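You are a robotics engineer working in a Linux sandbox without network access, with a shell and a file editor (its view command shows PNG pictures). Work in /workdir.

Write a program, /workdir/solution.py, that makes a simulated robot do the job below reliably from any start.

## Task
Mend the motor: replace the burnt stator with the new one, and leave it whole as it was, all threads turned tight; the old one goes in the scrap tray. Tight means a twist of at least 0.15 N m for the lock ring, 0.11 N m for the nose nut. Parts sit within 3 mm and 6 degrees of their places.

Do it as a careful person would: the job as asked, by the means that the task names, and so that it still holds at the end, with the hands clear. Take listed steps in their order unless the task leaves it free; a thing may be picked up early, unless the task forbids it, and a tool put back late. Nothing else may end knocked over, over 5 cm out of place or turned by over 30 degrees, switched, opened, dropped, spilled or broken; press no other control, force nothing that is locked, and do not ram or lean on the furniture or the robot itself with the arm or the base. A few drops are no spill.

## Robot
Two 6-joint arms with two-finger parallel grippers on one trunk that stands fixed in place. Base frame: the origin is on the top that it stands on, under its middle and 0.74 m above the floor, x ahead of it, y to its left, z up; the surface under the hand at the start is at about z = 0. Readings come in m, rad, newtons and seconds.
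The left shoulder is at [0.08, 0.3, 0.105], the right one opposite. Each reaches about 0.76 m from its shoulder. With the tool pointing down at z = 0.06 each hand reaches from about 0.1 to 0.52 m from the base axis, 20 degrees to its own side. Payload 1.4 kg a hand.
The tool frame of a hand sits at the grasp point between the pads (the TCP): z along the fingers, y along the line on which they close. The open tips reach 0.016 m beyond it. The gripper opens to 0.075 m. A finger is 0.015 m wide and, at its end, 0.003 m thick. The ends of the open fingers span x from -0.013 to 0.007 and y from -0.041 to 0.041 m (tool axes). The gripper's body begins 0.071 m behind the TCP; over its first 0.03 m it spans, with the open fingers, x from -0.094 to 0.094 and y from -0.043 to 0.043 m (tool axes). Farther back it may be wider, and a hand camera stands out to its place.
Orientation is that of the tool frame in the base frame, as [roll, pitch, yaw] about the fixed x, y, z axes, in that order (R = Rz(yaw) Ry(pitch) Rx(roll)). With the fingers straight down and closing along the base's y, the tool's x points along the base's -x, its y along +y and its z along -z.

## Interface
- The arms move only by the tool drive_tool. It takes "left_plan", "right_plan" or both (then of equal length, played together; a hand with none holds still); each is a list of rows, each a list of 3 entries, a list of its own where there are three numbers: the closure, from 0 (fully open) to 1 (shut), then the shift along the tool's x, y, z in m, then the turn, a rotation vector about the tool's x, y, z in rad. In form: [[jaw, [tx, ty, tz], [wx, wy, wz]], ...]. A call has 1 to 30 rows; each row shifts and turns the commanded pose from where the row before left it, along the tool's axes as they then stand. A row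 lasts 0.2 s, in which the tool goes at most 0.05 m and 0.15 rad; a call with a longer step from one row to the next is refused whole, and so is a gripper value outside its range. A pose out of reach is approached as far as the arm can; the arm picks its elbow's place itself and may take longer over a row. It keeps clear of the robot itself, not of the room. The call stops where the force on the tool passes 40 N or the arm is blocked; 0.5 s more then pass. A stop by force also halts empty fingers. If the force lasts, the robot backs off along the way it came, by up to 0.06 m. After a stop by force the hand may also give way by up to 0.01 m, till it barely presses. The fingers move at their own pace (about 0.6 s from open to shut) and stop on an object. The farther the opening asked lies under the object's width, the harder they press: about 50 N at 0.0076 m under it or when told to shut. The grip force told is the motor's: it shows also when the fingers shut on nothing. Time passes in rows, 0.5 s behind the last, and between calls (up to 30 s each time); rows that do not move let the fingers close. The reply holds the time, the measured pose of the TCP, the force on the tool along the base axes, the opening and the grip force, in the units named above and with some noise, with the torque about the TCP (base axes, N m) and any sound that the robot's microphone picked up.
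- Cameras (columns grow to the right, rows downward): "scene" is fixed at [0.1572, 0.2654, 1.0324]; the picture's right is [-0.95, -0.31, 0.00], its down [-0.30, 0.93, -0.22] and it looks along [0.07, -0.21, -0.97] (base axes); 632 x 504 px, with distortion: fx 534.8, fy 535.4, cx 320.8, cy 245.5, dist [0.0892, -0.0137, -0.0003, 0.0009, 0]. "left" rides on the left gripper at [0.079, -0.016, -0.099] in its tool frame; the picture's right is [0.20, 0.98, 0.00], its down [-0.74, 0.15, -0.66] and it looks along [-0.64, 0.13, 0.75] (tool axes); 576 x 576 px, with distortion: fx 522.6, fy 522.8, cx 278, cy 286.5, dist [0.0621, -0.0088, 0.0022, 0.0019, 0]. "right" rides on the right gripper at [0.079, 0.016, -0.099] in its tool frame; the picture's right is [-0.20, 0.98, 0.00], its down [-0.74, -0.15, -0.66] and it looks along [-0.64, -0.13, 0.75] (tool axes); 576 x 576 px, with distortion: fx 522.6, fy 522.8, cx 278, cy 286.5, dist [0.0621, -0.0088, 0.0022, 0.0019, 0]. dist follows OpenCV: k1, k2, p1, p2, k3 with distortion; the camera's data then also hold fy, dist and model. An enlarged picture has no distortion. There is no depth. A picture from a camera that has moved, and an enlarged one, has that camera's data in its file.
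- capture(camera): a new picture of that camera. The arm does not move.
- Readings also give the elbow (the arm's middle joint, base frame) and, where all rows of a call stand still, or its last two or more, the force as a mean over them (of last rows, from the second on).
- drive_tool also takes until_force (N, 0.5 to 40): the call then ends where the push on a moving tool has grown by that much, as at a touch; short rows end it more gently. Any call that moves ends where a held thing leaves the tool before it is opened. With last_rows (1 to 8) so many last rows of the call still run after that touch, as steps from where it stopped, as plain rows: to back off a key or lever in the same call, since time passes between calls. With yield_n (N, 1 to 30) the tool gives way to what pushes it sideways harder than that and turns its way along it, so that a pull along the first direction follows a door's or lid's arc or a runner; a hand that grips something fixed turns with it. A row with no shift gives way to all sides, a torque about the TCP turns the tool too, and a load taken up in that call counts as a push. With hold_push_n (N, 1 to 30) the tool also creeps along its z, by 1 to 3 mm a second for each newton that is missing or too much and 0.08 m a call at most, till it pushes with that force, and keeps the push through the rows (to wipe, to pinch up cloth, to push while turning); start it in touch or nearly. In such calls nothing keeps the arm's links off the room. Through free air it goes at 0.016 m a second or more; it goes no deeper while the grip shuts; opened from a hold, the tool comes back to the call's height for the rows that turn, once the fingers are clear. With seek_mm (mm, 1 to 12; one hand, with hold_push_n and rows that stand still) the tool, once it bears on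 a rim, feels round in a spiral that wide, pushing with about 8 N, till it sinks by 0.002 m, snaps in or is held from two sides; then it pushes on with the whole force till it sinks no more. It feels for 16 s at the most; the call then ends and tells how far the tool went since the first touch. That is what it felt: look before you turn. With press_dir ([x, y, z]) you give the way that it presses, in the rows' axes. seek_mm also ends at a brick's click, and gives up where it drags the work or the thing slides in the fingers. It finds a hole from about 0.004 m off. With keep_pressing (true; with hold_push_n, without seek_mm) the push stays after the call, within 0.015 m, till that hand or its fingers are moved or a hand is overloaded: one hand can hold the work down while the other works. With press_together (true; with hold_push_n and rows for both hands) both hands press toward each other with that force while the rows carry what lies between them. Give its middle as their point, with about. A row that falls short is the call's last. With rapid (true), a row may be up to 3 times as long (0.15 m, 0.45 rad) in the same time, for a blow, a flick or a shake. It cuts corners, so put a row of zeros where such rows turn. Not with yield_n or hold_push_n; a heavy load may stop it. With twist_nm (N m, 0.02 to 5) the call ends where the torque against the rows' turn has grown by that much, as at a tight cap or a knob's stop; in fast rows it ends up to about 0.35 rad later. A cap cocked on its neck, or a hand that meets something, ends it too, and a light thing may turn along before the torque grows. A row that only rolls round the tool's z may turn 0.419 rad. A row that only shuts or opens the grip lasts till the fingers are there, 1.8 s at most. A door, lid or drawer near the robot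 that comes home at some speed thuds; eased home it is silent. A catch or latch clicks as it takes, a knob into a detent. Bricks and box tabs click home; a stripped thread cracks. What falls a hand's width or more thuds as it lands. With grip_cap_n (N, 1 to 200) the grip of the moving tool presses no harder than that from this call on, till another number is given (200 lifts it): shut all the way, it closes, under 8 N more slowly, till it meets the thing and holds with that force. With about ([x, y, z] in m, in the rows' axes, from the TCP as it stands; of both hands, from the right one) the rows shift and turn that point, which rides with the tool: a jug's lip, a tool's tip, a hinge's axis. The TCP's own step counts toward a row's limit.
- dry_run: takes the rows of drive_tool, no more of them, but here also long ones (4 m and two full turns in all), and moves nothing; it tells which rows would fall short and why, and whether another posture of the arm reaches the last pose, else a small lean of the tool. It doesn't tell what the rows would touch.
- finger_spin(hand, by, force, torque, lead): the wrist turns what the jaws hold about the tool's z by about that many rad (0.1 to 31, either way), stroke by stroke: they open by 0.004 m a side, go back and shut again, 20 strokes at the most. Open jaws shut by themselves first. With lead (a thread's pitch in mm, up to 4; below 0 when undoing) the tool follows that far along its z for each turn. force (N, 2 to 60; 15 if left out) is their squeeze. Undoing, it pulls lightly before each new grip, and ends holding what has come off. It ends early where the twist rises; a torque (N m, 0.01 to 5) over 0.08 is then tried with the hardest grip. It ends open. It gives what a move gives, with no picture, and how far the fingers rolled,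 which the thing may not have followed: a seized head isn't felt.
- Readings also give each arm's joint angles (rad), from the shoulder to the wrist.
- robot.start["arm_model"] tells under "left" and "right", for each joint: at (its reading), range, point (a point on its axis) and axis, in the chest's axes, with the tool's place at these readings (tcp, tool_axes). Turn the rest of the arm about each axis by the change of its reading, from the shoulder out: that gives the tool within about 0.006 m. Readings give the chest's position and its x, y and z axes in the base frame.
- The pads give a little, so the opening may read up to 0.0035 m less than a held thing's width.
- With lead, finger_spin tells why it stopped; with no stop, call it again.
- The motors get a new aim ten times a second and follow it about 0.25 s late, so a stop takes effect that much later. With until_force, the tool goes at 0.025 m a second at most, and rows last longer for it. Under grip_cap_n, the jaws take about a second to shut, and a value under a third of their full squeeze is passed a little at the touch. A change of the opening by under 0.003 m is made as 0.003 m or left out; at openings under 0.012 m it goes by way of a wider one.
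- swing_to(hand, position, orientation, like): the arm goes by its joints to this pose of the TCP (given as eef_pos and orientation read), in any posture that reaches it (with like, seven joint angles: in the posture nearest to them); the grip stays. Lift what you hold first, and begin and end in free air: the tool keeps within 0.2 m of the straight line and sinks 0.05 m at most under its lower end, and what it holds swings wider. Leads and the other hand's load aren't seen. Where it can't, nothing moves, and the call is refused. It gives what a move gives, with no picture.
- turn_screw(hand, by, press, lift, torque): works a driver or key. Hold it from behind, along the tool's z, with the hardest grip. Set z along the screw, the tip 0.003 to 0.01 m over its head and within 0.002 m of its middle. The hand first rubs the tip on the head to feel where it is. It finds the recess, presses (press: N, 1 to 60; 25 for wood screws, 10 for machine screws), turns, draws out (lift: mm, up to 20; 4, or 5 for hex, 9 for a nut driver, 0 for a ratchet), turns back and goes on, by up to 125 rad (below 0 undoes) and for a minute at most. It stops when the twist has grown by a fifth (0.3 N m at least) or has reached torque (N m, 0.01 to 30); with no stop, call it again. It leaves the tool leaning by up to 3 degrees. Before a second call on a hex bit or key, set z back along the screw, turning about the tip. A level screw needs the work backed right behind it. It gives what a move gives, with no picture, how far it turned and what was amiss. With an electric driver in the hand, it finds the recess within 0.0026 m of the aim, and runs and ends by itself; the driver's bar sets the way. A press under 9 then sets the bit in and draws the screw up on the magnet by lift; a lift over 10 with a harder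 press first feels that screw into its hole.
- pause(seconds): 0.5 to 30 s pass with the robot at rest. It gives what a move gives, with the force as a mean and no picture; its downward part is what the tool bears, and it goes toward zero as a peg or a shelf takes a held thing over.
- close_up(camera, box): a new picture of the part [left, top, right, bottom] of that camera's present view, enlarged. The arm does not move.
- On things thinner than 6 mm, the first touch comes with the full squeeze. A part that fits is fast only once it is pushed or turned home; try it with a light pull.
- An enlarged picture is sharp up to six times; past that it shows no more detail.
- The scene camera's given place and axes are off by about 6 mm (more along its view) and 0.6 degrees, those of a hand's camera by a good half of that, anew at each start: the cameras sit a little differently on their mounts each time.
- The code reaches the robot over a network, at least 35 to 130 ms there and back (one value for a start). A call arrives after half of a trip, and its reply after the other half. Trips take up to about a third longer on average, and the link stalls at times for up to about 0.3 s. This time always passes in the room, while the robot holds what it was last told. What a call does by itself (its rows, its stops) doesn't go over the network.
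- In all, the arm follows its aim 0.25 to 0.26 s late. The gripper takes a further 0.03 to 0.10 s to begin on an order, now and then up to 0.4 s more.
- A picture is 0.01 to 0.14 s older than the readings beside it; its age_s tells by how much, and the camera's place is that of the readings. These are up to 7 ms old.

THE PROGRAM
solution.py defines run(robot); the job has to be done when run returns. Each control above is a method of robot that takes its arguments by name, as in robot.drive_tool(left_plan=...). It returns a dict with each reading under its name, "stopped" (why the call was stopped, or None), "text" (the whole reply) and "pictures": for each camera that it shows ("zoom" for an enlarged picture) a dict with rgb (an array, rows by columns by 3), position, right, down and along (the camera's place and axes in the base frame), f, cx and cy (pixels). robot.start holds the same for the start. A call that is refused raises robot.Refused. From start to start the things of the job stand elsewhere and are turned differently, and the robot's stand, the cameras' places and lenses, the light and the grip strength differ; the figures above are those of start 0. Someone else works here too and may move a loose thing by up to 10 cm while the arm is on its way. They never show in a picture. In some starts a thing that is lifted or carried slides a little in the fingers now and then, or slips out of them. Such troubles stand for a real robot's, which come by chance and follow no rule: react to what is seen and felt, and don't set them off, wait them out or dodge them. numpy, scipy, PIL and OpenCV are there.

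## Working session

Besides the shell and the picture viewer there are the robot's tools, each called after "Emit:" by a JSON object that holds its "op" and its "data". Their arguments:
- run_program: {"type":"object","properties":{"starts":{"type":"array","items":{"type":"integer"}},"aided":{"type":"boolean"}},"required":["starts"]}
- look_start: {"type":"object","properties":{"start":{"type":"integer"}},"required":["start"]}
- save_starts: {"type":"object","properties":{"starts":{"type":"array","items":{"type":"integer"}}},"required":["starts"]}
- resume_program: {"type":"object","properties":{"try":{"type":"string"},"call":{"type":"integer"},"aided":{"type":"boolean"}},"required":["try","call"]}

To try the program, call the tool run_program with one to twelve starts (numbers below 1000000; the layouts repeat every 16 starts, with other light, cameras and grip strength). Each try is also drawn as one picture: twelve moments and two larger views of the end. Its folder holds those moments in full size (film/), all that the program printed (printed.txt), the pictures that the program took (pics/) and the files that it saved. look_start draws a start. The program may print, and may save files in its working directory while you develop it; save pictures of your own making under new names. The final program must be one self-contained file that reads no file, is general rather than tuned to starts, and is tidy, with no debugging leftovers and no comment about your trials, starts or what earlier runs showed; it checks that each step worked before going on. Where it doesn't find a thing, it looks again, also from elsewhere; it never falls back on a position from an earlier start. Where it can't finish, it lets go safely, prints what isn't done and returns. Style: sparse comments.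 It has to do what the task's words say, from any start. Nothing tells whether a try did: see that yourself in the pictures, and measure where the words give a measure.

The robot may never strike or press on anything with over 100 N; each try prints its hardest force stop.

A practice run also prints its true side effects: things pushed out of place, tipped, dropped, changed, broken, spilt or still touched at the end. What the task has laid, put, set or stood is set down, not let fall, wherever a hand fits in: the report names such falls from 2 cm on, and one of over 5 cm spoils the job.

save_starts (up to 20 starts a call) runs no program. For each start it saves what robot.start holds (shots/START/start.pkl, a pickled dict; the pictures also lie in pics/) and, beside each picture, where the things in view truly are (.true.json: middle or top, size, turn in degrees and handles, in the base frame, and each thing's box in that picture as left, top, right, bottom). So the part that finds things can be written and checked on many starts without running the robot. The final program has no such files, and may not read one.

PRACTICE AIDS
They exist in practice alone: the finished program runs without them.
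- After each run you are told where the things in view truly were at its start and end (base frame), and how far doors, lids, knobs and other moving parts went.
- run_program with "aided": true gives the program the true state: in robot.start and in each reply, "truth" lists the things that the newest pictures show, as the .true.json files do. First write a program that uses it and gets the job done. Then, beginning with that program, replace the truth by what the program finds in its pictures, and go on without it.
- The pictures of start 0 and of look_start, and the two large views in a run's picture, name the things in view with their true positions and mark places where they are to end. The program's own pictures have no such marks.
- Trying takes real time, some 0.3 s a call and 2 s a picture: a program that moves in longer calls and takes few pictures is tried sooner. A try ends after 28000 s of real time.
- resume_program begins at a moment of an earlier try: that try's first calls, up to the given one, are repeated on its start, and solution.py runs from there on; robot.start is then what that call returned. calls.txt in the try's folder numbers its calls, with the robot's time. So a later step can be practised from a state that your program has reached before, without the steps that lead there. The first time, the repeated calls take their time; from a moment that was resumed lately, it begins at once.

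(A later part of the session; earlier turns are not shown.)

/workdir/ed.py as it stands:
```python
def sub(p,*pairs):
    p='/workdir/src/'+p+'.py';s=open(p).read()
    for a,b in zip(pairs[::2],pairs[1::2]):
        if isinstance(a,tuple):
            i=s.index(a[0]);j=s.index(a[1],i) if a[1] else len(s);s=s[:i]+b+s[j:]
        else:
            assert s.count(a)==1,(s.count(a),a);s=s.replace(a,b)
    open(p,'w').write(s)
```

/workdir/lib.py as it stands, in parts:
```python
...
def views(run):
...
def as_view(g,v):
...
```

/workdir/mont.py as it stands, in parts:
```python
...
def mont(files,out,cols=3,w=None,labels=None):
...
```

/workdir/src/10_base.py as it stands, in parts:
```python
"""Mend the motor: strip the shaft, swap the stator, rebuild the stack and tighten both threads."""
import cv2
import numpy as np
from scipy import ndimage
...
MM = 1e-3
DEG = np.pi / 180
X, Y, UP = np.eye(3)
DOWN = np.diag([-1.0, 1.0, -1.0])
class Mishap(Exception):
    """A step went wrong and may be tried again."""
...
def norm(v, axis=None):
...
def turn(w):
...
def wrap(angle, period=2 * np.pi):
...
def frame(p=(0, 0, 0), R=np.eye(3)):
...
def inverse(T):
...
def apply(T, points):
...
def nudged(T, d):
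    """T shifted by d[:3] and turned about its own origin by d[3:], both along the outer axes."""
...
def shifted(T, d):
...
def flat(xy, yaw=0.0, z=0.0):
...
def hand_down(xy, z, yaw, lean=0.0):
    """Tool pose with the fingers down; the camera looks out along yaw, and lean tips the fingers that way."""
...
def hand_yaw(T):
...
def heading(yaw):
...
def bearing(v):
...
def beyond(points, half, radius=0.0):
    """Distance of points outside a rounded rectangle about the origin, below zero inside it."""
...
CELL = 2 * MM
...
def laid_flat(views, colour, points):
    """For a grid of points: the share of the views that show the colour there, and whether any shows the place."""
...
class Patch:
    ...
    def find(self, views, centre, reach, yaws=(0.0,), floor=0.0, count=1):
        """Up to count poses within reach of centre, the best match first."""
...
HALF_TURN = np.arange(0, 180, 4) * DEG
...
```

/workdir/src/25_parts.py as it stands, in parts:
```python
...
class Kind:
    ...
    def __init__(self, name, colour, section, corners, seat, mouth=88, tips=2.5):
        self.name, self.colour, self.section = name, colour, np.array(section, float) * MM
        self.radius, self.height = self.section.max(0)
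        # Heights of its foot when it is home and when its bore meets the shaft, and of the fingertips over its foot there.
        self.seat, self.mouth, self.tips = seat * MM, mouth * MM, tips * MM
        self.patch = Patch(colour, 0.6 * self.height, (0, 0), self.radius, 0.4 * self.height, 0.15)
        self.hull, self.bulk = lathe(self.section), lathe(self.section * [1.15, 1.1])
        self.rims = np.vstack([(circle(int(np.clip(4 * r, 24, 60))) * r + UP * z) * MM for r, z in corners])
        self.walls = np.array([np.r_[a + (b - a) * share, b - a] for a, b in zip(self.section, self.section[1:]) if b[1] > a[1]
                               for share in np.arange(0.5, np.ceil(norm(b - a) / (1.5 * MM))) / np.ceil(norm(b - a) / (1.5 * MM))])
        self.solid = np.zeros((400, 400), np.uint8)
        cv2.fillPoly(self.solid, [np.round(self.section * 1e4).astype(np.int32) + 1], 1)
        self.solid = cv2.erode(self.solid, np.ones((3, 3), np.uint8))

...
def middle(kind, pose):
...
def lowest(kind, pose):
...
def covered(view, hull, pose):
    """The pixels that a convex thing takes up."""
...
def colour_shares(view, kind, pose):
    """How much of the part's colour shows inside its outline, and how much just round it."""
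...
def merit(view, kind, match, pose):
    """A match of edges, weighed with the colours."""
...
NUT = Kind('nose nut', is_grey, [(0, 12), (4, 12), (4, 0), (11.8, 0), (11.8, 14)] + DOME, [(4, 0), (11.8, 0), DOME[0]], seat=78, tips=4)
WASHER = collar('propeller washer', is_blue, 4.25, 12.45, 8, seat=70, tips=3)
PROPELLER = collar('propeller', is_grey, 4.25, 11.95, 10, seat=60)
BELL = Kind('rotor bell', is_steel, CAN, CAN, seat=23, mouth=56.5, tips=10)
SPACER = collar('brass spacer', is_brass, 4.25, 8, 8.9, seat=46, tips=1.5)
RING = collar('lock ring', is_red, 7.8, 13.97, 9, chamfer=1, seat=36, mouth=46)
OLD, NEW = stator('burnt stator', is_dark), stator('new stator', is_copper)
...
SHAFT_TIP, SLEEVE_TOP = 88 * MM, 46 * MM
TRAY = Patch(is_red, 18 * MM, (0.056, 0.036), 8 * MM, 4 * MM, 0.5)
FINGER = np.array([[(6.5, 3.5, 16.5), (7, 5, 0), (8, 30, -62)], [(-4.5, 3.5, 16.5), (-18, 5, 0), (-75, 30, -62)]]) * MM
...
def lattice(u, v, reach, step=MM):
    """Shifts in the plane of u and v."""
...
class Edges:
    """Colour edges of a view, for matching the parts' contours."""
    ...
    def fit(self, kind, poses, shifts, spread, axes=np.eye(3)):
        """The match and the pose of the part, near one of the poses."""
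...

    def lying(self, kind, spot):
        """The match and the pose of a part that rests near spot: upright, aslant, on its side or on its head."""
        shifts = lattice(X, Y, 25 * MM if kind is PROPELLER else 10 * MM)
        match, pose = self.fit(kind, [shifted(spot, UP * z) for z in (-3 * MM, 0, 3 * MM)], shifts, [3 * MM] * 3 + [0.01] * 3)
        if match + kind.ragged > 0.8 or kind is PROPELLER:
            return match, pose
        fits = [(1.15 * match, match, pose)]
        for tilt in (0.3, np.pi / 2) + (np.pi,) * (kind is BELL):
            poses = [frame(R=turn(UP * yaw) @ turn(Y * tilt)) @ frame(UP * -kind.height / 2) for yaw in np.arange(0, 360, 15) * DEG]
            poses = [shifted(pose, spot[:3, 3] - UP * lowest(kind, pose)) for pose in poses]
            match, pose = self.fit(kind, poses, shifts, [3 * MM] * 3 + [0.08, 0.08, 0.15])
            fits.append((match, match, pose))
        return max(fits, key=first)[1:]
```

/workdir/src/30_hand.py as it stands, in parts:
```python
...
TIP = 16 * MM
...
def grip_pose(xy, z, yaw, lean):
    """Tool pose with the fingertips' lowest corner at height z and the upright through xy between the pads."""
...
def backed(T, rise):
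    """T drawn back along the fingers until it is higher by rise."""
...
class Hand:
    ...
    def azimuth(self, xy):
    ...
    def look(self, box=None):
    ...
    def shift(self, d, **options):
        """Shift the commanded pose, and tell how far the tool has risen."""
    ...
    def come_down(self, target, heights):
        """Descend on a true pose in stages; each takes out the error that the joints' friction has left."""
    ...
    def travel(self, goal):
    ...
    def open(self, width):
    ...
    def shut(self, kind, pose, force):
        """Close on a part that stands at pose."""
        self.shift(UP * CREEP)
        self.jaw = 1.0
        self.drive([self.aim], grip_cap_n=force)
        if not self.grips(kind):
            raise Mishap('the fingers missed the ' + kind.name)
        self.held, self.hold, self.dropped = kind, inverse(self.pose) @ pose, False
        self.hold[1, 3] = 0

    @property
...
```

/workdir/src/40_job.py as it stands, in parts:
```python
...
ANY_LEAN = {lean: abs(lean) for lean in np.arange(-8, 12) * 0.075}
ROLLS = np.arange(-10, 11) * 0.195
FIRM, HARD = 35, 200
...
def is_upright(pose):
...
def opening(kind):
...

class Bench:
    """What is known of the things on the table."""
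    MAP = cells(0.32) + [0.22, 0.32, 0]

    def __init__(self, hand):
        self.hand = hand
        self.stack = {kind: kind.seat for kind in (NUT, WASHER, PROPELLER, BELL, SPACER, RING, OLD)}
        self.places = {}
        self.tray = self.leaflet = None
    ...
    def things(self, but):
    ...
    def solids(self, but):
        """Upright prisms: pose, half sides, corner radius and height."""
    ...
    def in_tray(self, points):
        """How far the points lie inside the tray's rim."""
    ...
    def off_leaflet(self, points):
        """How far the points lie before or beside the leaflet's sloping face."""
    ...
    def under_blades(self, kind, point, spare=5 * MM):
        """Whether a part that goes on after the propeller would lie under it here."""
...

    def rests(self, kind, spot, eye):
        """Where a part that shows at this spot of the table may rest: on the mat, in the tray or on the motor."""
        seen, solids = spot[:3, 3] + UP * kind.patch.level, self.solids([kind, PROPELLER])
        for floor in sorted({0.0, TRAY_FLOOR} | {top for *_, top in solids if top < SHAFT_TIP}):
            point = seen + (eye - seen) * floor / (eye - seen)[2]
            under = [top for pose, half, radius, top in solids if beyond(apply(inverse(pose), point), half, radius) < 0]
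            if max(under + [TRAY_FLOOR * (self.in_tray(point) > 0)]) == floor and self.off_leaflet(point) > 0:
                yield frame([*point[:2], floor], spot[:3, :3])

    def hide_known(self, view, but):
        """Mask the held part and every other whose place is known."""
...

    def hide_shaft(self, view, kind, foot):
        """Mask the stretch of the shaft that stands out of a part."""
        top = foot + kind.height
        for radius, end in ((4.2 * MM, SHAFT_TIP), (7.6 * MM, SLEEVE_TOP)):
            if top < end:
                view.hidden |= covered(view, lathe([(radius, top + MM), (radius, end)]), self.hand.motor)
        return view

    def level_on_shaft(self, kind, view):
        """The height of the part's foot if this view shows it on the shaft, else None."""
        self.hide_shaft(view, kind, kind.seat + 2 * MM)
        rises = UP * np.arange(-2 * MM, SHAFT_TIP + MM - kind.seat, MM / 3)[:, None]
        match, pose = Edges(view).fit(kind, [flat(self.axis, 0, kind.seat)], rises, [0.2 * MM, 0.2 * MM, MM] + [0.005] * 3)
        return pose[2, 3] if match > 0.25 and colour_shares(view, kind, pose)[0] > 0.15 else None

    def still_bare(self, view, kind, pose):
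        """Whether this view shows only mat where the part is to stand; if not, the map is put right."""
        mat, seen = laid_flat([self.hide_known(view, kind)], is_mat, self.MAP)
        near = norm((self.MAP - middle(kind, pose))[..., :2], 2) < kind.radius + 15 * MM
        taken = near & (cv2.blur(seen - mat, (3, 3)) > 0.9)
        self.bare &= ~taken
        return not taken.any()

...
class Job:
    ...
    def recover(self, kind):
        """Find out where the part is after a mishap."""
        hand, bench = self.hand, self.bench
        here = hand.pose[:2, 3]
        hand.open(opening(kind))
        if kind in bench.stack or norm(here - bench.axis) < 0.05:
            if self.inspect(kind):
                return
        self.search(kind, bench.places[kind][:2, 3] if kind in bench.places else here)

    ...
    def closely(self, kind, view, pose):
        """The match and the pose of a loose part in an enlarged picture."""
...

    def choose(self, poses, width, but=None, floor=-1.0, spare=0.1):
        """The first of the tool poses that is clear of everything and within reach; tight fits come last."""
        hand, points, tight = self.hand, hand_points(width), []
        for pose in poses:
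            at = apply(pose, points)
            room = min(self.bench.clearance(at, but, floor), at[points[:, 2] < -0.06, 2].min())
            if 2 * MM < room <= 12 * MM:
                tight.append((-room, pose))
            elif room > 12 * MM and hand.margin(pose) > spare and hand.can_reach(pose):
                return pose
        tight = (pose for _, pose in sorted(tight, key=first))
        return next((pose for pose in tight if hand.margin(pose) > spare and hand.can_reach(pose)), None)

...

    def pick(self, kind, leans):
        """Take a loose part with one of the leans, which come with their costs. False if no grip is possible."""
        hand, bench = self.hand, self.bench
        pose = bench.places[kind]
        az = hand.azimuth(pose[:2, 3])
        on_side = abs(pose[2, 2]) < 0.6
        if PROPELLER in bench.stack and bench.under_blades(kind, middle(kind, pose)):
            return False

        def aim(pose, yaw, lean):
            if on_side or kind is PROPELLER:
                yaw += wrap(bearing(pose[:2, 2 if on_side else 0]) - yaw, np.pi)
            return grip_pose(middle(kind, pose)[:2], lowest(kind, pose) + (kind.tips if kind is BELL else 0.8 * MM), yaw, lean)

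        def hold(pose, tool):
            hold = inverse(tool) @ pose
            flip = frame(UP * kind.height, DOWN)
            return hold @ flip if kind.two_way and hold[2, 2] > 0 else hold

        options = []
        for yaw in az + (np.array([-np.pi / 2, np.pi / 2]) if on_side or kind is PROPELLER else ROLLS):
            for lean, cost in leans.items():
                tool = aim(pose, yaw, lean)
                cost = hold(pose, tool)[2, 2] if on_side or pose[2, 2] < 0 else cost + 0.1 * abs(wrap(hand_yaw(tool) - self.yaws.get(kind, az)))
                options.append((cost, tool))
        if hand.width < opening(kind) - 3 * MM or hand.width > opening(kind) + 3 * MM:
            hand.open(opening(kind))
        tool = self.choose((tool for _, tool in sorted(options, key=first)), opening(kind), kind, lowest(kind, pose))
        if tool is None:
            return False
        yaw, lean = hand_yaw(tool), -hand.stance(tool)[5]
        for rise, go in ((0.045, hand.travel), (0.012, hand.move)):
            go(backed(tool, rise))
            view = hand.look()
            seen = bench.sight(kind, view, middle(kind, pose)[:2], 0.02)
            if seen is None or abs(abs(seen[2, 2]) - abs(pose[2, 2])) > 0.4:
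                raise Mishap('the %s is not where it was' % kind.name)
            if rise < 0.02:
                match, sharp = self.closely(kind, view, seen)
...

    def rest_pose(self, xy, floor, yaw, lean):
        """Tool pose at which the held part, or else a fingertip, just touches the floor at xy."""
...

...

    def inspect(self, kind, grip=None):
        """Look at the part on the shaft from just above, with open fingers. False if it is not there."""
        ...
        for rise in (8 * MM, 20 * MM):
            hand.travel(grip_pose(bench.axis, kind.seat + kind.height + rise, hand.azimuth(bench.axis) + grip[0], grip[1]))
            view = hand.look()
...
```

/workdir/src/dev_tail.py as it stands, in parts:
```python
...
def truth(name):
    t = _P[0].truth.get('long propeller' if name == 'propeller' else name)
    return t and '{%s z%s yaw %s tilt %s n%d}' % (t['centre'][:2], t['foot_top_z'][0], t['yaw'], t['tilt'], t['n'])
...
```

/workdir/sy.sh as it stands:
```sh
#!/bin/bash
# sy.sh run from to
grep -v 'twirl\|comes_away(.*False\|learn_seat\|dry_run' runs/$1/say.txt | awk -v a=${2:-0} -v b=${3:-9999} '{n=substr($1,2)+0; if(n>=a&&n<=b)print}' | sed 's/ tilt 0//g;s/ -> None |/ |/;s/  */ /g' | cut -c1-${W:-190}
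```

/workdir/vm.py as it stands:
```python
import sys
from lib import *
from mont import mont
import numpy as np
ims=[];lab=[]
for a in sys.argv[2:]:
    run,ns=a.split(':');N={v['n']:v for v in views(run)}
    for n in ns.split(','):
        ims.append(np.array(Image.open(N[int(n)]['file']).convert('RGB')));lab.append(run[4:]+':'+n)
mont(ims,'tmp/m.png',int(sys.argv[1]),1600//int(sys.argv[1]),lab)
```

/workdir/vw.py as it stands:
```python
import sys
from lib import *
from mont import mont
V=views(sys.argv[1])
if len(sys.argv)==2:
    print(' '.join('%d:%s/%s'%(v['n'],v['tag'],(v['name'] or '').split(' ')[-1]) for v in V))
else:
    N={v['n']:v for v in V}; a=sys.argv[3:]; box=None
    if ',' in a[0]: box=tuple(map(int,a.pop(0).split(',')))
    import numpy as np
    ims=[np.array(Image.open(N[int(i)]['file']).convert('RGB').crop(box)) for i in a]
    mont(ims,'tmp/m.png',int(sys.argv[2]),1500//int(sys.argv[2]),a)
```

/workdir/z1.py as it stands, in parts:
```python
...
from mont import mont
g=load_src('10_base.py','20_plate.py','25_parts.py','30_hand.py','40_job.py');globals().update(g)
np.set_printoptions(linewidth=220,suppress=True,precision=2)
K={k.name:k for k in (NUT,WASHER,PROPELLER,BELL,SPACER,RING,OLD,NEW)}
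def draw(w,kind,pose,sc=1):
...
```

```bash
cd /workdir && cat > sl.py <<'E'
import pickle,glob,numpy as np
np.set_printoptions(precision=3,suppress=True)
for run,ns in (('022_start1',(230,240)),('022_start16',(234,360,446)),('024_start1',(662,))):
    L=pickle.load(open('runs/%s/log.pkl'%run,'rb'))
    for i in ns:
        n,name,kw,r=L[i];t=r.get('text','')
        j=max(k for k in range(i) if 'grip_cap_n' in L[k][2])
        print(run,n,str(r['stopped'])[:130],'rows',len(kw['left_plan']),'| since grip %.1fs'%(r['clock']-L[j][3]['clock']),'call %.1fs'%(r['clock']-L[i-1][3].get('clock',0)),np.array(L[j][3]['left_eef_pos']),np.array(r['left_eef_pos']),[l for l in t.split('\n') if 'sound' in l or 'heard' in l or 'micro' in l])
E
python3 sl.py; ./sy.sh 022_start1 222 260 | cut -c1-200
```

```text
022_start1 230 stopped in row 5 (left hand): the held thing left the tool; the commanded pose is now the measured one rows 5 | since grip 8.9s call 1.7s [0.397 0.172 0.055] [0.397 0.171 0.114] []
022_start1 240 stopped in row 10 (left hand): the held thing left the tool; the commanded pose is now the measured one rows 28 | since grip 3.0s call 3.0s [0.396 0.171 0.053] [0.406 0.152 0.055] []
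022_start16 234 stopped in row 15 (left hand): the held thing left the tool; the commanded pose is now the measured one rows 15 | since grip 12.9s call 346.9s [0.32  0.09  0.062] [0.295 0.425 0.041] []
022_start16 360 stopped in row 22 (left hand): the held thing left the tool; the commanded pose is now the measured one rows 22 | since grip 97.5s call 471.3s [0.325 0.09  0.041] [0.195 0.443 0.191] ['heard: thud']
022_start16 446 stopped in row 3 (left hand): the held thing left the tool; the commanded pose is now the measured one rows 3 | since grip 74.0s call 554.8s [0.213 0.415 0.017] [0.235 0.225 0.197] ['heard: thud']
024_start1 662 stopped in row 5 (left hand): the held thing left the tool; the commanded pose is now the measured one rows 29 | since grip 2.9s call 2.0s [0.28  0.097 0.025] [0.281 0.098 0.127] []
#227 t337 shut(ring T[396.4 170.7 39.1] yaw -133 200) | tcp[ 1. -0.6 57.1] r-1.95 l0.00 w26.2 foot[ 0.9 -0.9 39.1] hold[-0.2 0. 18. ] 0.1 tw0.04 
#229 t345 comes_away(0.03987) -> True | tcp[-1.7 -1.1 67.6] r1.94 l0.00 w26.0 foot[-1.9 -0.8 49.6] hold[-0.2 0. 18. ] 0.1 tw-0.03 
#230 t346 !! drive_tool ['stopped in row 5 (left hand): the held thing left the tool; the commanded pose is now the measured one']
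#230 t346 ** Mishap in take_off(ring): the part slipped out of the fingers | tcp[ -1.6 -1. 115.4] r1.93 l0.01 w0.0 tw0.00
#230 t346 recover(ring)
#233 t352 level_on_shaft(ring .) -> 0.03803 {[0.396, 0.17] z0.039 yaw -114.0 n233}
#233 t352 take_off(ring)
#235 t353 level_on_shaft(ring .) -> 0.03795 {[0.396, 0.17] z0.039 yaw -114.0 n235}
#235 t353 unscrew(ring)
#239 t358 shut(ring T[396.4 170.8 36. ] yaw -133 200) | tcp[ 0.2 -1.1 54.6] r-1.95 l-0.00 w26.7 foot[ 0.7 -0.7 36. ] hold[ 0.7 0. 18.6] -0.0 tw0.02 
#240 t361 !! drive_tool ['stopped in row 10 (left hand): the held thing left the tool; the commanded pose is now the measured one']
#240 t361 recover(ring)
#243 t365 level_on_shaft(ring .) -> 0.03779 {[0.396, 0.17] z0.039 yaw -132.0 n243}
#243 t365 take_off(ring)
#245 t367 level_on_shaft(ring .) -> 0.03777 {[0.396, 0.17] z0.039 yaw -132.0 n245}
#245 t367 unscrew(ring)
#249 t372 shut(ring T[396.3 170.2 36. ] yaw -133 200) | tcp[ 0.2 -1. 55.6] r-1.95 l-0.00 w25.8 foot[ 0.6 -0.6 36. ] hold[ 0.5 0. 19.6] -0.1 tw0.04 
#251 t379 comes_away(0.03678) -> True | tcp[-3.7 0.2 65.4] r1.95 l0.00 w25.8 foot[-4. -0.2 45.8] hold[ 0.5 0. 19.6] -0.1 tw-0.01 
#252 t381 park(ring)
```

```bash
cd /workdir && for r in 32:130:137 38:186:200 39:242:262 35:423:440 42:585:640 44:148:176; do IFS=: read a b c <<< $r; python3 vw.py 025_start$a | tr ' ' '\n' | awk -F: -v b=$b -v c=$c '$1>=b && $1<=c' | cut -d/ -f1 | tr '\n' ' '; echo; done; ./sy.sh 025_start42 585 660 | grep -v 'sharpen' | cut -c1-165 | head -36
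```

```text
134:inspect 136:inspect 
189:inspect 191:inspect 199:inspect 
245:inspect 247:inspect 250:watch 251:scene 258:watch 261:watch 
426:inspect 428:inspect 431:watch 432:scene 435:watch 438:watch 
589:watch 590:zoom__zoom2 592:inspect 601:park 608:set_down 611:pick 613:pick 614:zoom__zoom2 622:measure 623:zoom__zoom2 636:measure 637:zoom__zoom2 
151:inspect 153:inspect 156:watch 157:scene 160:watch 161:zoom__zoom2 164:pick 166:pick 167:zoom__zoom2 
#585 t710 ** Mishap in offer(washer): the part slipped out of the fingers | tcp[ 29.6 90.7 133.7] r0.01 l-0.01 w74.9 tw0.00
#585 t710 recover(washer)
#586 t711 search(washer [320.5 223.9])
#589 t712 sight(washer . [320.5 223.9] 0.12 0.68) -> T[311.5 211.5 13.1] tilt 90 yaw 51 {[0.309, 0.215] z0.003 yaw -28.0 tilt 90 n589}
#590 t712 put_on(washer)
#590 t712 fetch(washer)
#590 t712 pick(washer .)
#590 t712 uncover(washer)
#590 t712 take_off(propeller)
#592 t716 level_on_shaft(propeller .) -> 0.05916 {[0.29, 0.134] z0.06 yaw -136.0 n592}
#597 t721 shut(propeller T[290.9 133.2 60. ] yaw 46 35) | tcp[ 0.9 0.4 78.5] r1.42 l0.00 w23.0 foot[ 0.3 -0.3 60. ] hold[ 1. 0. 18.5] 0.0 tw0.01 
#598 t723 park(propeller)
#601 t725 still_bare(. propeller T[356.6 344.9 0. ] yaw 98) -> True 
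#608 t731 sight(propeller . [356. 344.8] 0.02) -> T[355.4 344.2 -0.3] yaw 98 {[0.353, 0.344] z0.0 yaw -83.0 n608}
#608 t731 set_down(propeller T[356.5 345.9 18.5] yaw -82 0.0439) | tcp[ 61.1 211.1 43.5] r1.57 l0.00 w43.8 tw-0.04 
#608 t731 take_off(washer)
#608 t731 pick(washer .)
#608 t731 put_on(propeller)
#608 t731 fetch(propeller)
#608 t731 pick(propeller .)
#611 t733 sight(propeller . [355.4 344.2] 0.02) -> T[355.4 343.4 0.1] yaw 98 {[0.353, 0.344] z0.0 yaw -83.0 n611}
#613 t734 sight(propeller . [355.4 343.4] 0.02) -> T[355.9 343.1 -0.1] yaw 98 {[0.353, 0.344] z0.0 yaw -83.0 n613}
#619 t741 shut(propeller T[355.5 343.6 -0.9] yaw 98 35) | tcp[ 63.3 211.4 16.2] r1.56 l-0.00 w23.0 foot[ 63.4 210.2 -0.9] hold[ 1.1 0. 17.1] -0.5 tw-0.01 
#620 t742 offer(propeller)
#623 t745 measure() | tcp[ 2.9 3. 118.6] r1.42 l-0.01 w23.0 foot[ 3.1 3.1 101.3] hold[-0.4 0. 17.3] -1.0 tw0.03 
#629 t753 feel_round(0.0025) | tcp[ 0.7 -3.4 102.7] r1.42 l-0.02 w23.0 foot[ 1. -3.5 85.4] hold[-0.4 0. 17.3] -1.0 tw-0.02 
#631 t757 feel_round(0.004) | tcp[ 0.9 -3.2 102.8] r1.42 l-0.02 w23.0 foot[ 1.1 -3.4 85.5] hold[-0.4 0. 17.3] -1.0 tw-0.01 
#633 t763 feel_round(0.0055) | tcp[ 1.1 -3.2 102.8] r1.42 l-0.02 w23.0 foot[ 1.4 -3.3 85.5] hold[-0.4 0. 17.3] -1.0 tw-0.05 
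#634 t764 ** Mishap in press(0.06): the propeller does not go down the shaft | tcp[ 1.1 -3.2 102.8] r1.42 l-0.02 w23.0 foot[ 1.4 -3.3 85.5] hold[-0.4 0. 17.3] -1.0 t
#634 t764 put_on(propeller)
#634 t764 offer(propeller)
#637 t764 measure() | tcp[ -2.4 -0.1 112. ] r1.42 l-0.02 w23.0 foot[-2.7 -0.1 94.9] hold[-0.1 0.2 17.1] -0.8 tw-0.04 
#644 t771 press(0.06) | tcp[ 0.5 -0.8 76.4] r1.42 l-0.02 w23.0 foot[ 0.3 -0.9 59.2] hold[-0.1 0.2 17.1] -0.8 tw0.00 
#648 t774 level_on_shaft(propeller .) -> 0.05911 {[0.29, 0.135] z0.06 yaw -136.0 n648}
#648 t774 pick(washer .)
#648 t774 uncover(washer)
```

```bash
cd /workdir && python3 vm.py 4 025_start32:134 025_start38:189 025_start39:245,250 025_start35:431 025_start42:589 025_start44:156,166
```

```text
(no output)
```

View /workdir/tmp/m.png

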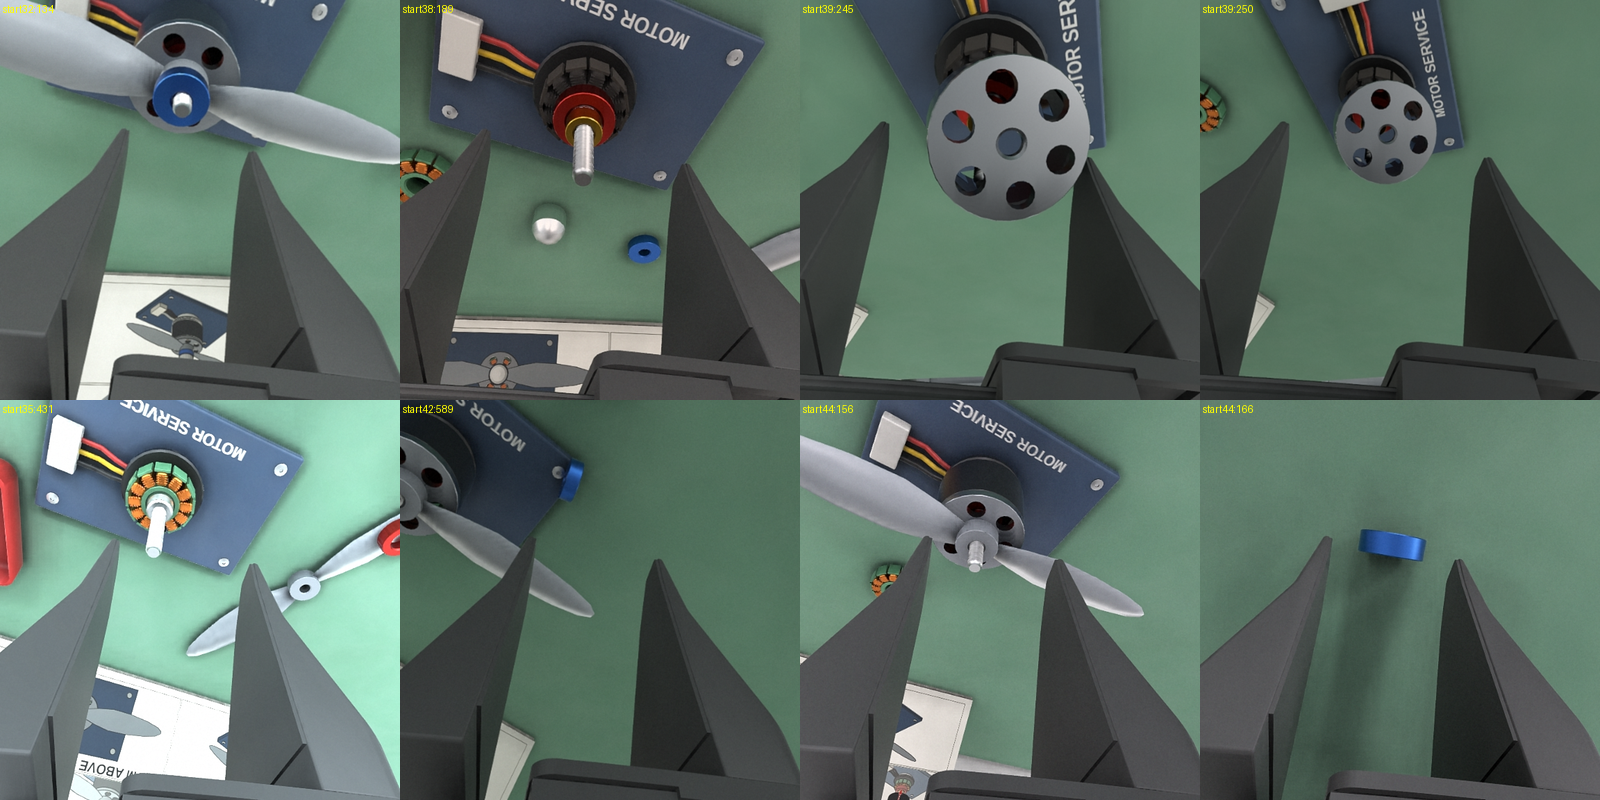

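```bash
cd /workdir && cat > os1.py <<'E'
from z1 import *
class H: pass
ORDER=[OLD,RING,SPACER,BELL,PROPELLER,WASHER,NUT]
NAME=lambda k:'long propeller' if k is PROPELLER else k.name
out=[]
def test(b,kind,view):
    b.hide_shaft(view, kind, kind.seat + 2 * MM)
    rises = UP * np.arange(-2 * MM, SHAFT_TIP + MM - kind.seat, MM / 3)[:, None]
    match, pose = Edges(view).fit(kind, [flat(b.axis, 0, kind.seat)], rises, [0.2 * MM, 0.2 * MM, MM] + [0.005] * 3)
    return match,colour_shares(view, kind, pose)[0],pose[2,3]-kind.seat
for r in sys.argv[2:]:
    for v in views(r):
        if v['tag']!='inspect' or v['name'] is None: continue
        k=K[v['name']];h=H();h.motor=v['motor'];b=Bench(h);t=v['truth'].get(NAME(k))
        if not t or norm(np.array(t['centre'][:2])-b.axis)>.02: continue
        out.append((k.name,1,r,v['n'],*test(b,k,as_view(g,v))))
        if k is not NUT:
            o=ORDER[ORDER.index(OLD if k is NEW else k)+1]
            out.append((o.name,0,r,v['n'],*test(b,o,as_view(g,v))))
pickle.dump(out,open(sys.argv[1],'wb'))
E
cat > os2.py <<'E'
import pickle,numpy as np
O=pickle.load(open('tmp/osa.pkl','rb'))+pickle.load(open('tmp/osb.pkl','rb'))
f=lambda L:' '.join('%.2f/%.2f'%o[4:6] for o in L)
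for k in sorted({o[0] for o in O}):
    t=[o for o in O if o[0]==k and o[1]];n=[o for o in O if o[0]==k and not o[1]]
    print(k,len(t),'TRUE low match',f(sorted(t,key=lambda o:o[4])[:3]),'| low fill',f(sorted(t,key=lambda o:o[5])[:3]),'dz %.1f..%.1f'%(min(o[6] for o in t)*1e3,max(o[6] for o in t)*1e3),'\n     FALSE',len(n),f(sorted(n,key=lambda o:-o[4])[:3]),'| high fill',f(sorted(n,key=lambda o:-o[5])[:3]))
E
export OMP_NUM_THREADS=1; (python3 os1.py tmp/osa.pkl 024_start1 024_start16 024_start23 024_start32 022_start22 021_start30 025_start44 & python3 os1.py tmp/osb.pkl 024_start33 024_start34 024_start37 024_start41 022_start13 020_start19 025_start42; wait); python3 os2.py
```

```text
brass spacer 37 TRUE low match 0.54/0.44 0.59/0.45 0.60/0.43 | low fill 0.89/0.39 0.91/0.39 0.87/0.40 dz -2.2..-0.2 
     FALSE 31 0.54/0.00 0.51/0.00 0.47/0.00 | high fill 0.35/0.00 0.35/0.00 0.40/0.00
burnt stator 16 TRUE low match 0.59/0.94 0.61/0.86 0.64/0.88 | low fill 0.71/0.85 0.77/0.85 0.61/0.86 dz -0.9..-0.3 
     FALSE 0  | high fill 
lock ring 31 TRUE low match 0.70/0.75 0.73/0.64 0.77/0.75 | low fill 0.88/0.59 0.80/0.59 0.83/0.59 dz -1.0..-0.0 
     FALSE 30 0.63/0.00 0.62/0.00 0.60/0.00 | high fill 0.63/0.00 0.51/0.00 0.59/0.00
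new stator 14 TRUE low match 0.55/0.39 0.56/0.38 0.57/0.36 | low fill 0.66/0.32 0.67/0.35 0.57/0.36 dz -1.2..0.0 
     FALSE 0  | high fill 
nose nut 27 TRUE low match 0.80/0.77 0.81/0.78 0.82/0.76 | low fill 0.89/0.65 0.83/0.67 0.87/0.74 dz -0.6..6.6 
     FALSE 24 0.52/0.13 0.50/0.15 0.49/0.17 | high fill 0.38/0.36 0.49/0.17 0.42/0.17
propeller 34 TRUE low match 0.62/0.72 0.62/0.47 0.62/0.87 | low fill 0.62/0.47 0.63/0.53 0.71/0.67 dz -1.8..-0.1 
     FALSE 26 0.35/0.62 0.33/0.82 0.32/0.28 | high fill 0.28/0.83 0.20/0.83 0.33/0.82
propeller washer 24 TRUE low match 0.69/0.86 0.72/0.88 0.74/0.86 | low fill 0.75/0.85 0.69/0.86 0.88/0.86 dz -1.6..-0.5 
     FALSE 34 0.46/0.00 0.45/0.00 0.43/0.00 | high fill 0.38/0.00 0.46/0.00 0.43/0.00
rotor bell 26 TRUE low match 0.70/0.84 0.74/0.78 0.75/0.82 | low fill 0.77/0.73 0.82/0.73 0.82/0.74 dz -0.5..0.3 
     FALSE 37 0.40/0.23 0.38/0.22 0.37/0.42 | high fill 0.27/0.45 0.26/0.45 0.23/0.44
```

```bash
cd /workdir && W=215 ./sy.sh 025_start44 160 192 | grep -v sharpen; W=215 ./sy.sh 025_start35 231 245 | head -12
```

```text
#160 t216 sight(washer . [261.9 298. ] 0.12 0.68) -> T[265.2 300.2 10.4] tilt 90 yaw 33 {[0.267, 0.293] z-0.005 yaw -58.0 tilt 90 n160}
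#161 t216 take_off(washer)
#161 t216 pick(washer .)
#164 t220 sight(washer . [268.7 302.2] 0.02) -> T[270.3 301. 10.1] tilt 89 yaw -150 {[0.267, 0.293] z-0.005 yaw -58.0 tilt 90 n164}
#166 t222 sight(washer . [266.8 299. ] 0.02) -> T[264. 298.2 10.4] tilt 89 yaw -149 {[0.267, 0.293] z-0.005 yaw -58.0 tilt 90 n166}
#172 t228 shut(washer T[264.4 297.8 12.8] tilt 90 yaw -150 35) | tcp[-89.6 162.5 17.8] r0.52 l-0.60 w22.2 foot[-98.9 157.2 12.8] hold[ 6. 0. 10.2] 55.9 tw0.00 
#173 t229 park(washer)
#175 t234 !! drive_tool ['left hand out of reach, approached as far as the arm can: row 19 (row 19: joint 4 at its end (1 is at the shoulder); short by 0.01 m and 0.052 rad)']
#175 t234 ** Mishap in park(washer): out of reach | tcp[-168.7 -32.6 131.9] r1.62 l0.59 w22.2 foot[-168.1 -32.3 120.1] hold[ 6. 0. 10.2] 55.9 tw0.00
#175 t234 take_off(washer)
#175 t234 park(washer)
#178 t235 still_bare(. washer T[220.9 122.1 4.8] tilt 19 yaw 38) -> True 
#185 t242 sight(washer . [222. 120.5] 0.02) -> T[225. 124.1 1.3] yaw -0 {[0.222, 0.118] z0.0 yaw -118.0 n185}
#185 t242 set_down(washer T[219.8 121.2 16.6] tilt 37 yaw -142 0.0449) | tcp[-155.9 -34.8 42.5] r1.59 l0.67 w45.2 tw-0.06 
#185 t242 take_off(propeller)
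#187 t245 plate True [ 0.8 0.8 0.9 -0. -0. 0.2] [363. 140.4 44.6]
#187 t245 level_on_shaft(propeller .) -> 0.05851 {[0.361, 0.134] z0.06 yaw -135.0 n187}
#192 t250 shut(propeller T[363. 140.4 60. ] yaw 44 35) | tcp[ 0.3 0.2 77.2] r1.25 l-0.01 w23.0 foot[-0. 0. 60.] hold[ 0.2 0. 17.2] -0.4 tw0.00 
#231 t300 !! drive_tool ['heard: thud']
#231 t300 ** Mishap in park(spacer): the part slipped out of the fingers | tcp[129.5 164.2 136.5] r0.00 l0.54 w74.9 tw-0.06
#231 t300 recover(spacer)
#232 t302 search(spacer [420.7 300.6])
#235 t303 sight(spacer . [420.7 300.6] 0.12 0.68) -> None {[0.8, 0.15] z0.0 yaw -4.0 tilt 180 n234}
#239 t306 sight(spacer . [263.9 106. ] 0.12 0.68) -> None {[0.8, 0.15] z0.0 yaw -4.0 tilt 180 n239}
```

```bash
cd /workdir && python3 - <<'E'
from ed import sub
sub('10_base','import cv2\n','import copy\n\nimport cv2\n')
sub('25_parts',
"        self.radius, self.height = self.section.max(0)\n","        self.radius, self.height = self.section.max(0)\n        self.vivid = colour in (is_red, is_blue, is_brass, is_copper)\n",
('    def lying(self, kind, spot):',None),'''    def lying(self, kind, spot, floors):
        """The match and the pose of a part that shows at spot and rests, any way up, at one of these heights."""
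        eye = self.view.pose[:3, 3]
        ray = (spot[:3, 3] - eye) / (spot[2, 3] - eye[2])

        def resting(R, floor):
            pose = frame(R=R) @ frame(UP * -kind.height / 2)
            return shifted(pose, eye + ray * (floor - lowest(kind, pose) - eye[2]))

        shifts = lattice(X, Y, 25 * MM if kind is PROPELLER else 10 * MM)
        match, pose = self.fit(kind, [resting(spot[:3, :3], floor) for floor in floors], shifts, [3 * MM] * 3 + [0.01] * 3)
        if match + kind.ragged > (0.6 if kind is PROPELLER else 0.8):
            return match, pose
        fits = [(1.15 * match, match, pose)]
        tilts = (0.3, 0.6, 1.0) * int(floors[-1] > 5 * MM) + (np.pi / 2,) + (np.pi,) * (kind is BELL)
        shifts = (lattice(X, Y, 7 * MM) + ray * floors[1:, None, None]).reshape(-1, 3)
        for tilt in tilts:
            turns = (turn(np.r_[heading(yaw), 0] * tilt) @ spot[:3, :3] for yaw in np.arange(0, 360, 15) * DEG)
            match, pose = self.fit(kind, [resting(R, 0) for R in turns], shifts, [3 * MM] * 3 + [0.08, 0.08, 0.15])
            fits.append((match, match, pose))
        return max(fits, key=first)[1:]
''')
sub('30_hand',
'''        self.held, self.hold, self.dropped = kind, inverse(self.pose) @ pose, False
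        self.hold[1, 3] = 0
''','''        hold = inverse(self.pose) @ pose
        squared = np.cross(hold[:3, 2], hold[:3, 2] * [1, 0, 1])
        self.held, self.hold, self.dropped = kind, nudged(hold, np.r_[0, -hold[1, 3], 0, squared]), False
''')
sub('40_job',
('    def rests(self','    def hide_shaft'),'''    def floors(self, kind, spot, eye):
        """Heights at which a part that shows at this spot may rest: on the table, or on or against a thing."""
        floors = np.arange(-4 * MM, SHAFT_TIP, 4 * MM)
        points = spot + (eye - spot) * floors[:, None] / (eye - spot)[2]
        borne = (floors < 5 * MM) | (self.in_tray(points) > -kind.radius) & (floors < 25 * MM)
        for pose, half, radius, top in self.solids([kind]):
            borne |= (beyond(apply(inverse(pose), points), half, radius) < kind.radius) & (floors < top + 10 * MM)
        return floors[borne]

    def without_known(self, view, but):
        """The view with the held part masked, and every other whose place is known."""
        hand, view = self.hand, copy.copy(view)
        for kind, pose in self.things([but]) + ([(hand.held, hand.pose @ hand.hold)] if hand.held else []):
            view.hidden = view.hidden | covered(view, kind.bulk, pose)
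        return view

    def sight(self, kind, view, near, reach, least=0.45):
        """The pose of a loose part, or of the tray, within reach of a place in this view; None if it is not there."""
        masked = self.without_known(view, kind)
        if kind is TRAY:
            return next(iter(TRAY.find([masked], near, reach, HALF_TURN)), None)
        found = []
        # A part that lies on another one shows only in the whole view, where a stranger is sooner taken for it.
        for seen, doubt in ((masked, 0), (view, 0.1)):
            for worth, pose in self.likenesses(kind, seen, near, reach):
                found.append((worth - doubt, pose))
                if worth - doubt > 0.72:
                    break
            worth, pose = max(found, key=first, default=(0, None))
            if worth > least:
                return self.along_blades([view], pose) if kind is PROPELLER else pose
        return None

    def likenesses(self, kind, view, near, reach):
        """Merit and pose of what looks like the part, first where it was last seen."""
        edges = Edges(view)
        if kind in self.places:
            known = self.places[kind]
            spread = [3 * MM] * 3 + [0.01 if is_upright(known) else 0.08] * 3
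            match, pose = edges.fit(kind, [shifted(known, UP * z) for z in (-3 * MM, 0, 3 * MM)], lattice(X, Y, 10 * MM), spread)
            yield merit(view, kind, match, pose), pose
        for spot in kind.patch.find([view], near, reach, HALF_TURN if kind is PROPELLER else (0.0,), count=3):
            spot = shifted(spot, UP * kind.patch.level)
            if self.off_leaflet(spot[:3, 3]) > 0:
                match, pose = edges.lying(kind, spot, self.floors(kind, spot[:3, 3], view.pose[:3, 3]))
                yield merit(view, kind, match, pose), pose

    @staticmethod
    def along_blades(views, pose, swing=6):
        """The propeller's pose with its x axis turned onto the blades."""
        yaw = bearing(pose[:2, 0])
        found = PROPELLER.patch.find(views, pose[:2, 3], CELL / 4, yaw + np.arange(-swing, swing + 0.1) * DEG, pose[2, 3])
        return pose @ frame(R=turn(UP * (bearing(found[0][:2, 0]) - yaw))) if found else pose

''',
"        return pose[2, 3] if match > 0.25 and colour_shares(view, kind, pose)[0] > 0.15 else None\n",
'''        least, fill = (0.25, 0.15) if kind.vivid else (0.45, 0.3)
        return pose[2, 3] if match > least and colour_shares(view, kind, pose)[0] > fill else None
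''',
"laid_flat([self.hide_known(view, kind)]","laid_flat([self.without_known(view, kind)]",
"            if self.inspect(kind):\n                return\n        self.search","            if self.inspect(kind, above=SHAFT_TIP + 10 * MM):\n                return\n        self.search",
"    def inspect(self, kind, grip=None):","    def inspect(self, kind, grip=None, above=0.0):",
"            hand.travel(grip_pose(bench.axis, kind.seat + kind.height + rise, hand.azimuth(bench.axis) + grip[0], grip[1]))",
"            z = max(kind.seat + kind.height, above) + rise\n            hand.travel(grip_pose(bench.axis, z, hand.azimuth(bench.axis) + grip[0], grip[1]))",
"            if 2 * MM < room <= 12 * MM:","            if least < room <= 12 * MM:",
"floor=-1.0, spare=0.1):","floor=-1.0, spare=0.1, least=2 * MM):",
('    def pick(self, kind, leans):','    def rest_pose'),'''    def pick(self, kind, leans):
        """Take a loose part with one of the leans, which come with their costs. False if no grip is possible."""
        hand, bench = self.hand, self.bench
        pose = bench.places[kind]
        if PROPELLER in bench.stack and bench.under_blades(kind, middle(kind, pose)):
            return False
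        az, options = hand.azimuth(pose[:2, 3]), []
        for yaw, lean, shallow in itertools.product(az + ROLLS, leans, (False, True) if is_upright(pose) else (True,)):
            tool = pick_pose(kind, pose, yaw, lean, shallow)
            _, askew, upward = (inverse(tool) @ right_way_up(kind, pose, tool))[:3, 2]
            cost = leans[lean] + 0.1 * abs(wrap(hand_yaw(tool) - self.yaws.get(kind, az))) + 2 * shallow
            if abs(askew) < 0.4 and abs(wrap(hand_yaw(tool) - yaw)) < 0.1:
                options.append((cost + (0 if is_upright(pose) else 6 * upward + 3 * abs(askew)), tool, yaw, lean, shallow))
        if abs(hand.width - opening(kind)) > 3 * MM:
            hand.open(opening(kind))
        tool = self.choose((option[1] for option in sorted(options, key=first)), opening(kind), kind, lowest(kind, pose),
                           least=-2 * MM if leans is ANY_LEAN else 2 * MM)
        if tool is None:
            return False
        grip = next(option[2:] for option in options if option[1] is tool)
        for rise, go in ((0.045, hand.travel), (0.012, hand.move)):
            go(backed(tool, rise))
            view = hand.look()
            seen = bench.sight(kind, view, middle(kind, pose)[:2], 0.02)
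            if seen is None or abs(seen[:3, 2] @ pose[:3, 2]) < 0.9 or norm(middle(kind, seen) - middle(kind, pose)) > 15 * MM:
                raise Mishap('the %s is not where it was' % kind.name)
            if rise < 0.02:
                match, sharp = self.closely(kind, view, seen)
                seen = sharp if match > 0.3 else seen
            pose = bench.places[kind] = seen
            tool = pick_pose(kind, pose, *grip)
        hand.come_down(tool, (6 * MM, 2.5 * MM, 0))
        hand.shut(kind, right_way_up(kind, pose, hand.pose), FIRM)
        del bench.places[kind]
        hand.shift(UP * 12 * MM, step=0.01)
        return True

''',
'''class Bench:''','''def right_way_up(kind, pose, tool):
    """A part with like ends is taken to have its foot toward the fingertips."""
    return pose @ frame(UP * kind.height, DOWN) if kind.two_way and pose[:3, 2] @ tool[:3, 2] > 0 else pose


def pick_pose(kind, pose, yaw, lean, shallow):
    """Tool pose for taking a loose part, with the fingertips at its foot or just past its middle."""
    if kind is PROPELLER:
        yaw += wrap(bearing(pose[:2, 0]) - yaw, np.pi)
    centre, low = middle(kind, pose), lowest(kind, pose) + 0.8 * MM
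    if not shallow:
        return grip_pose(centre[:2], low + (kind.tips - 0.8 * MM) * (kind is BELL), yaw, lean)
    tool = hand_down((0, 0), 0, yaw, lean)
    tool = shifted(tool, centre - apply(tool, [0, 0, TIP - 4.5 * MM]))
    return shifted(tool, UP * max(low - 0.5 * MM - apply(tool, FINGER[:, 0])[:, 2].min(), 0))


class Bench:''')
sub('10_base','import copy\n','import copy\nimport itertools\n')
E
cat > td.py <<'E'
# sight on given views, bench rebuilt from the truth: td.py run:n[:kind] ...
from z1 import *
import time
class H: pass
NAME=lambda k:'long propeller' if k is PROPELLER else k.name
ims=[]
for a in sys.argv[1:]:
    r,n=a.split(':')[:2];v={v['n']:v for v in views(r)}[int(n)]
    T=v['truth'];h=H();h.motor=v['motor'];h.held=None;b=Bench(h);b.stack={};k=K[v['name']]
    for o in K.values():
        t=T.get(NAME(o))
        if not t or o is k: continue
        P=flat(t['centre'][:2],t['yaw']*DEG,t['foot_top_z'][0])
        if norm(P[:2,3]-b.axis)<0.015: b.stack[o]=o.seat; b.blades=t['yaw']*DEG if o is PROPELLER else b.blades
        elif P[2,3]<0.01: b.places[o]=P
    t=T['scrap tray'];b.tray=flat(t['centre'][:2],t['yaw']*DEG);t=T[NAME(k)]
    w=as_view(g,v);t0=time.time();p=b.sight(k,w,np.array(t['centre'][:2])+.03,0.12,0.45);t1=time.time()
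    print(a,'truth',t['centre'],t['tilt'],'seen',None if p is None else (middle(k,p).round(3).tolist(),round(np.degrees(np.arccos(min(1,p[2,2]))))),'%.1fs'%(t1-t0),[[round(float(x[0]),2) for x in b.likenesses(k,u,np.array(t['centre'][:2])+.03,.12)] for u in (b.without_known(w,k),w)])
    ims.append(draw(w,k,p) if p is not None else np.clip(w.rgb,0,255).astype(np.uint8))
mont(ims,'tmp/m.png',4,400)
E
python3 vw.py 025_start35 | tr ' ' '\n' | awk -F: '$1>=423 && $1<=520' | grep watch | cut -d/ -f1 | tr '\n' ' '; python3 td.py 025_start39:250 025_start39:245 025_start42:589 025_start44:160 025_start44:166 024_start32:508 025_start35:435 025_start35:438
```

```text
431:watch 435:watch 438:watch 441:watch 450:watch 459:watch 465:watch 468:watch 477:watch 504:watch 507:watch 510:watch 518:watch 025_start39:250 truth [0.446, 0.097, 0.067] 36 seen ([0.452, 0.095, 0.067], 48) 7.3s [[0.92], [-0.09, 0.11]]
025_start39:245 truth [0.446, 0.097, 0.067] 36 seen None 24.8s [[0.05, -0.62], [-0.08, -0.62, -0.21]]
025_start42:589 truth [0.309, 0.215, 0.02] 90 seen ([0.313, 0.215, 0.013], 90) 1.2s [[0.83], [0.83]]
025_start44:160 truth [0.267, 0.293, 0.012] 90 seen ([0.269, 0.302, 0.011], 90) 0.4s [[0.91], [0.91]]
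025_start44:166 truth [0.267, 0.293, 0.012] 90 seen ([0.267, 0.3, 0.01], 91) 0.3s [[0.86], [0.86]]
024_start32:508 truth [0.388, 0.18, 0.004] 0 seen ([0.388, 0.176, 0.004], 0) 0.2s [[0.85], [0.85]]
025_start35:435 truth [0.387, 0.275, 0.008] 169 seen None 0.2s [[], []]
025_start35:438 truth [0.387, 0.275, 0.008] 169 seen None 0.2s [[], []]
```

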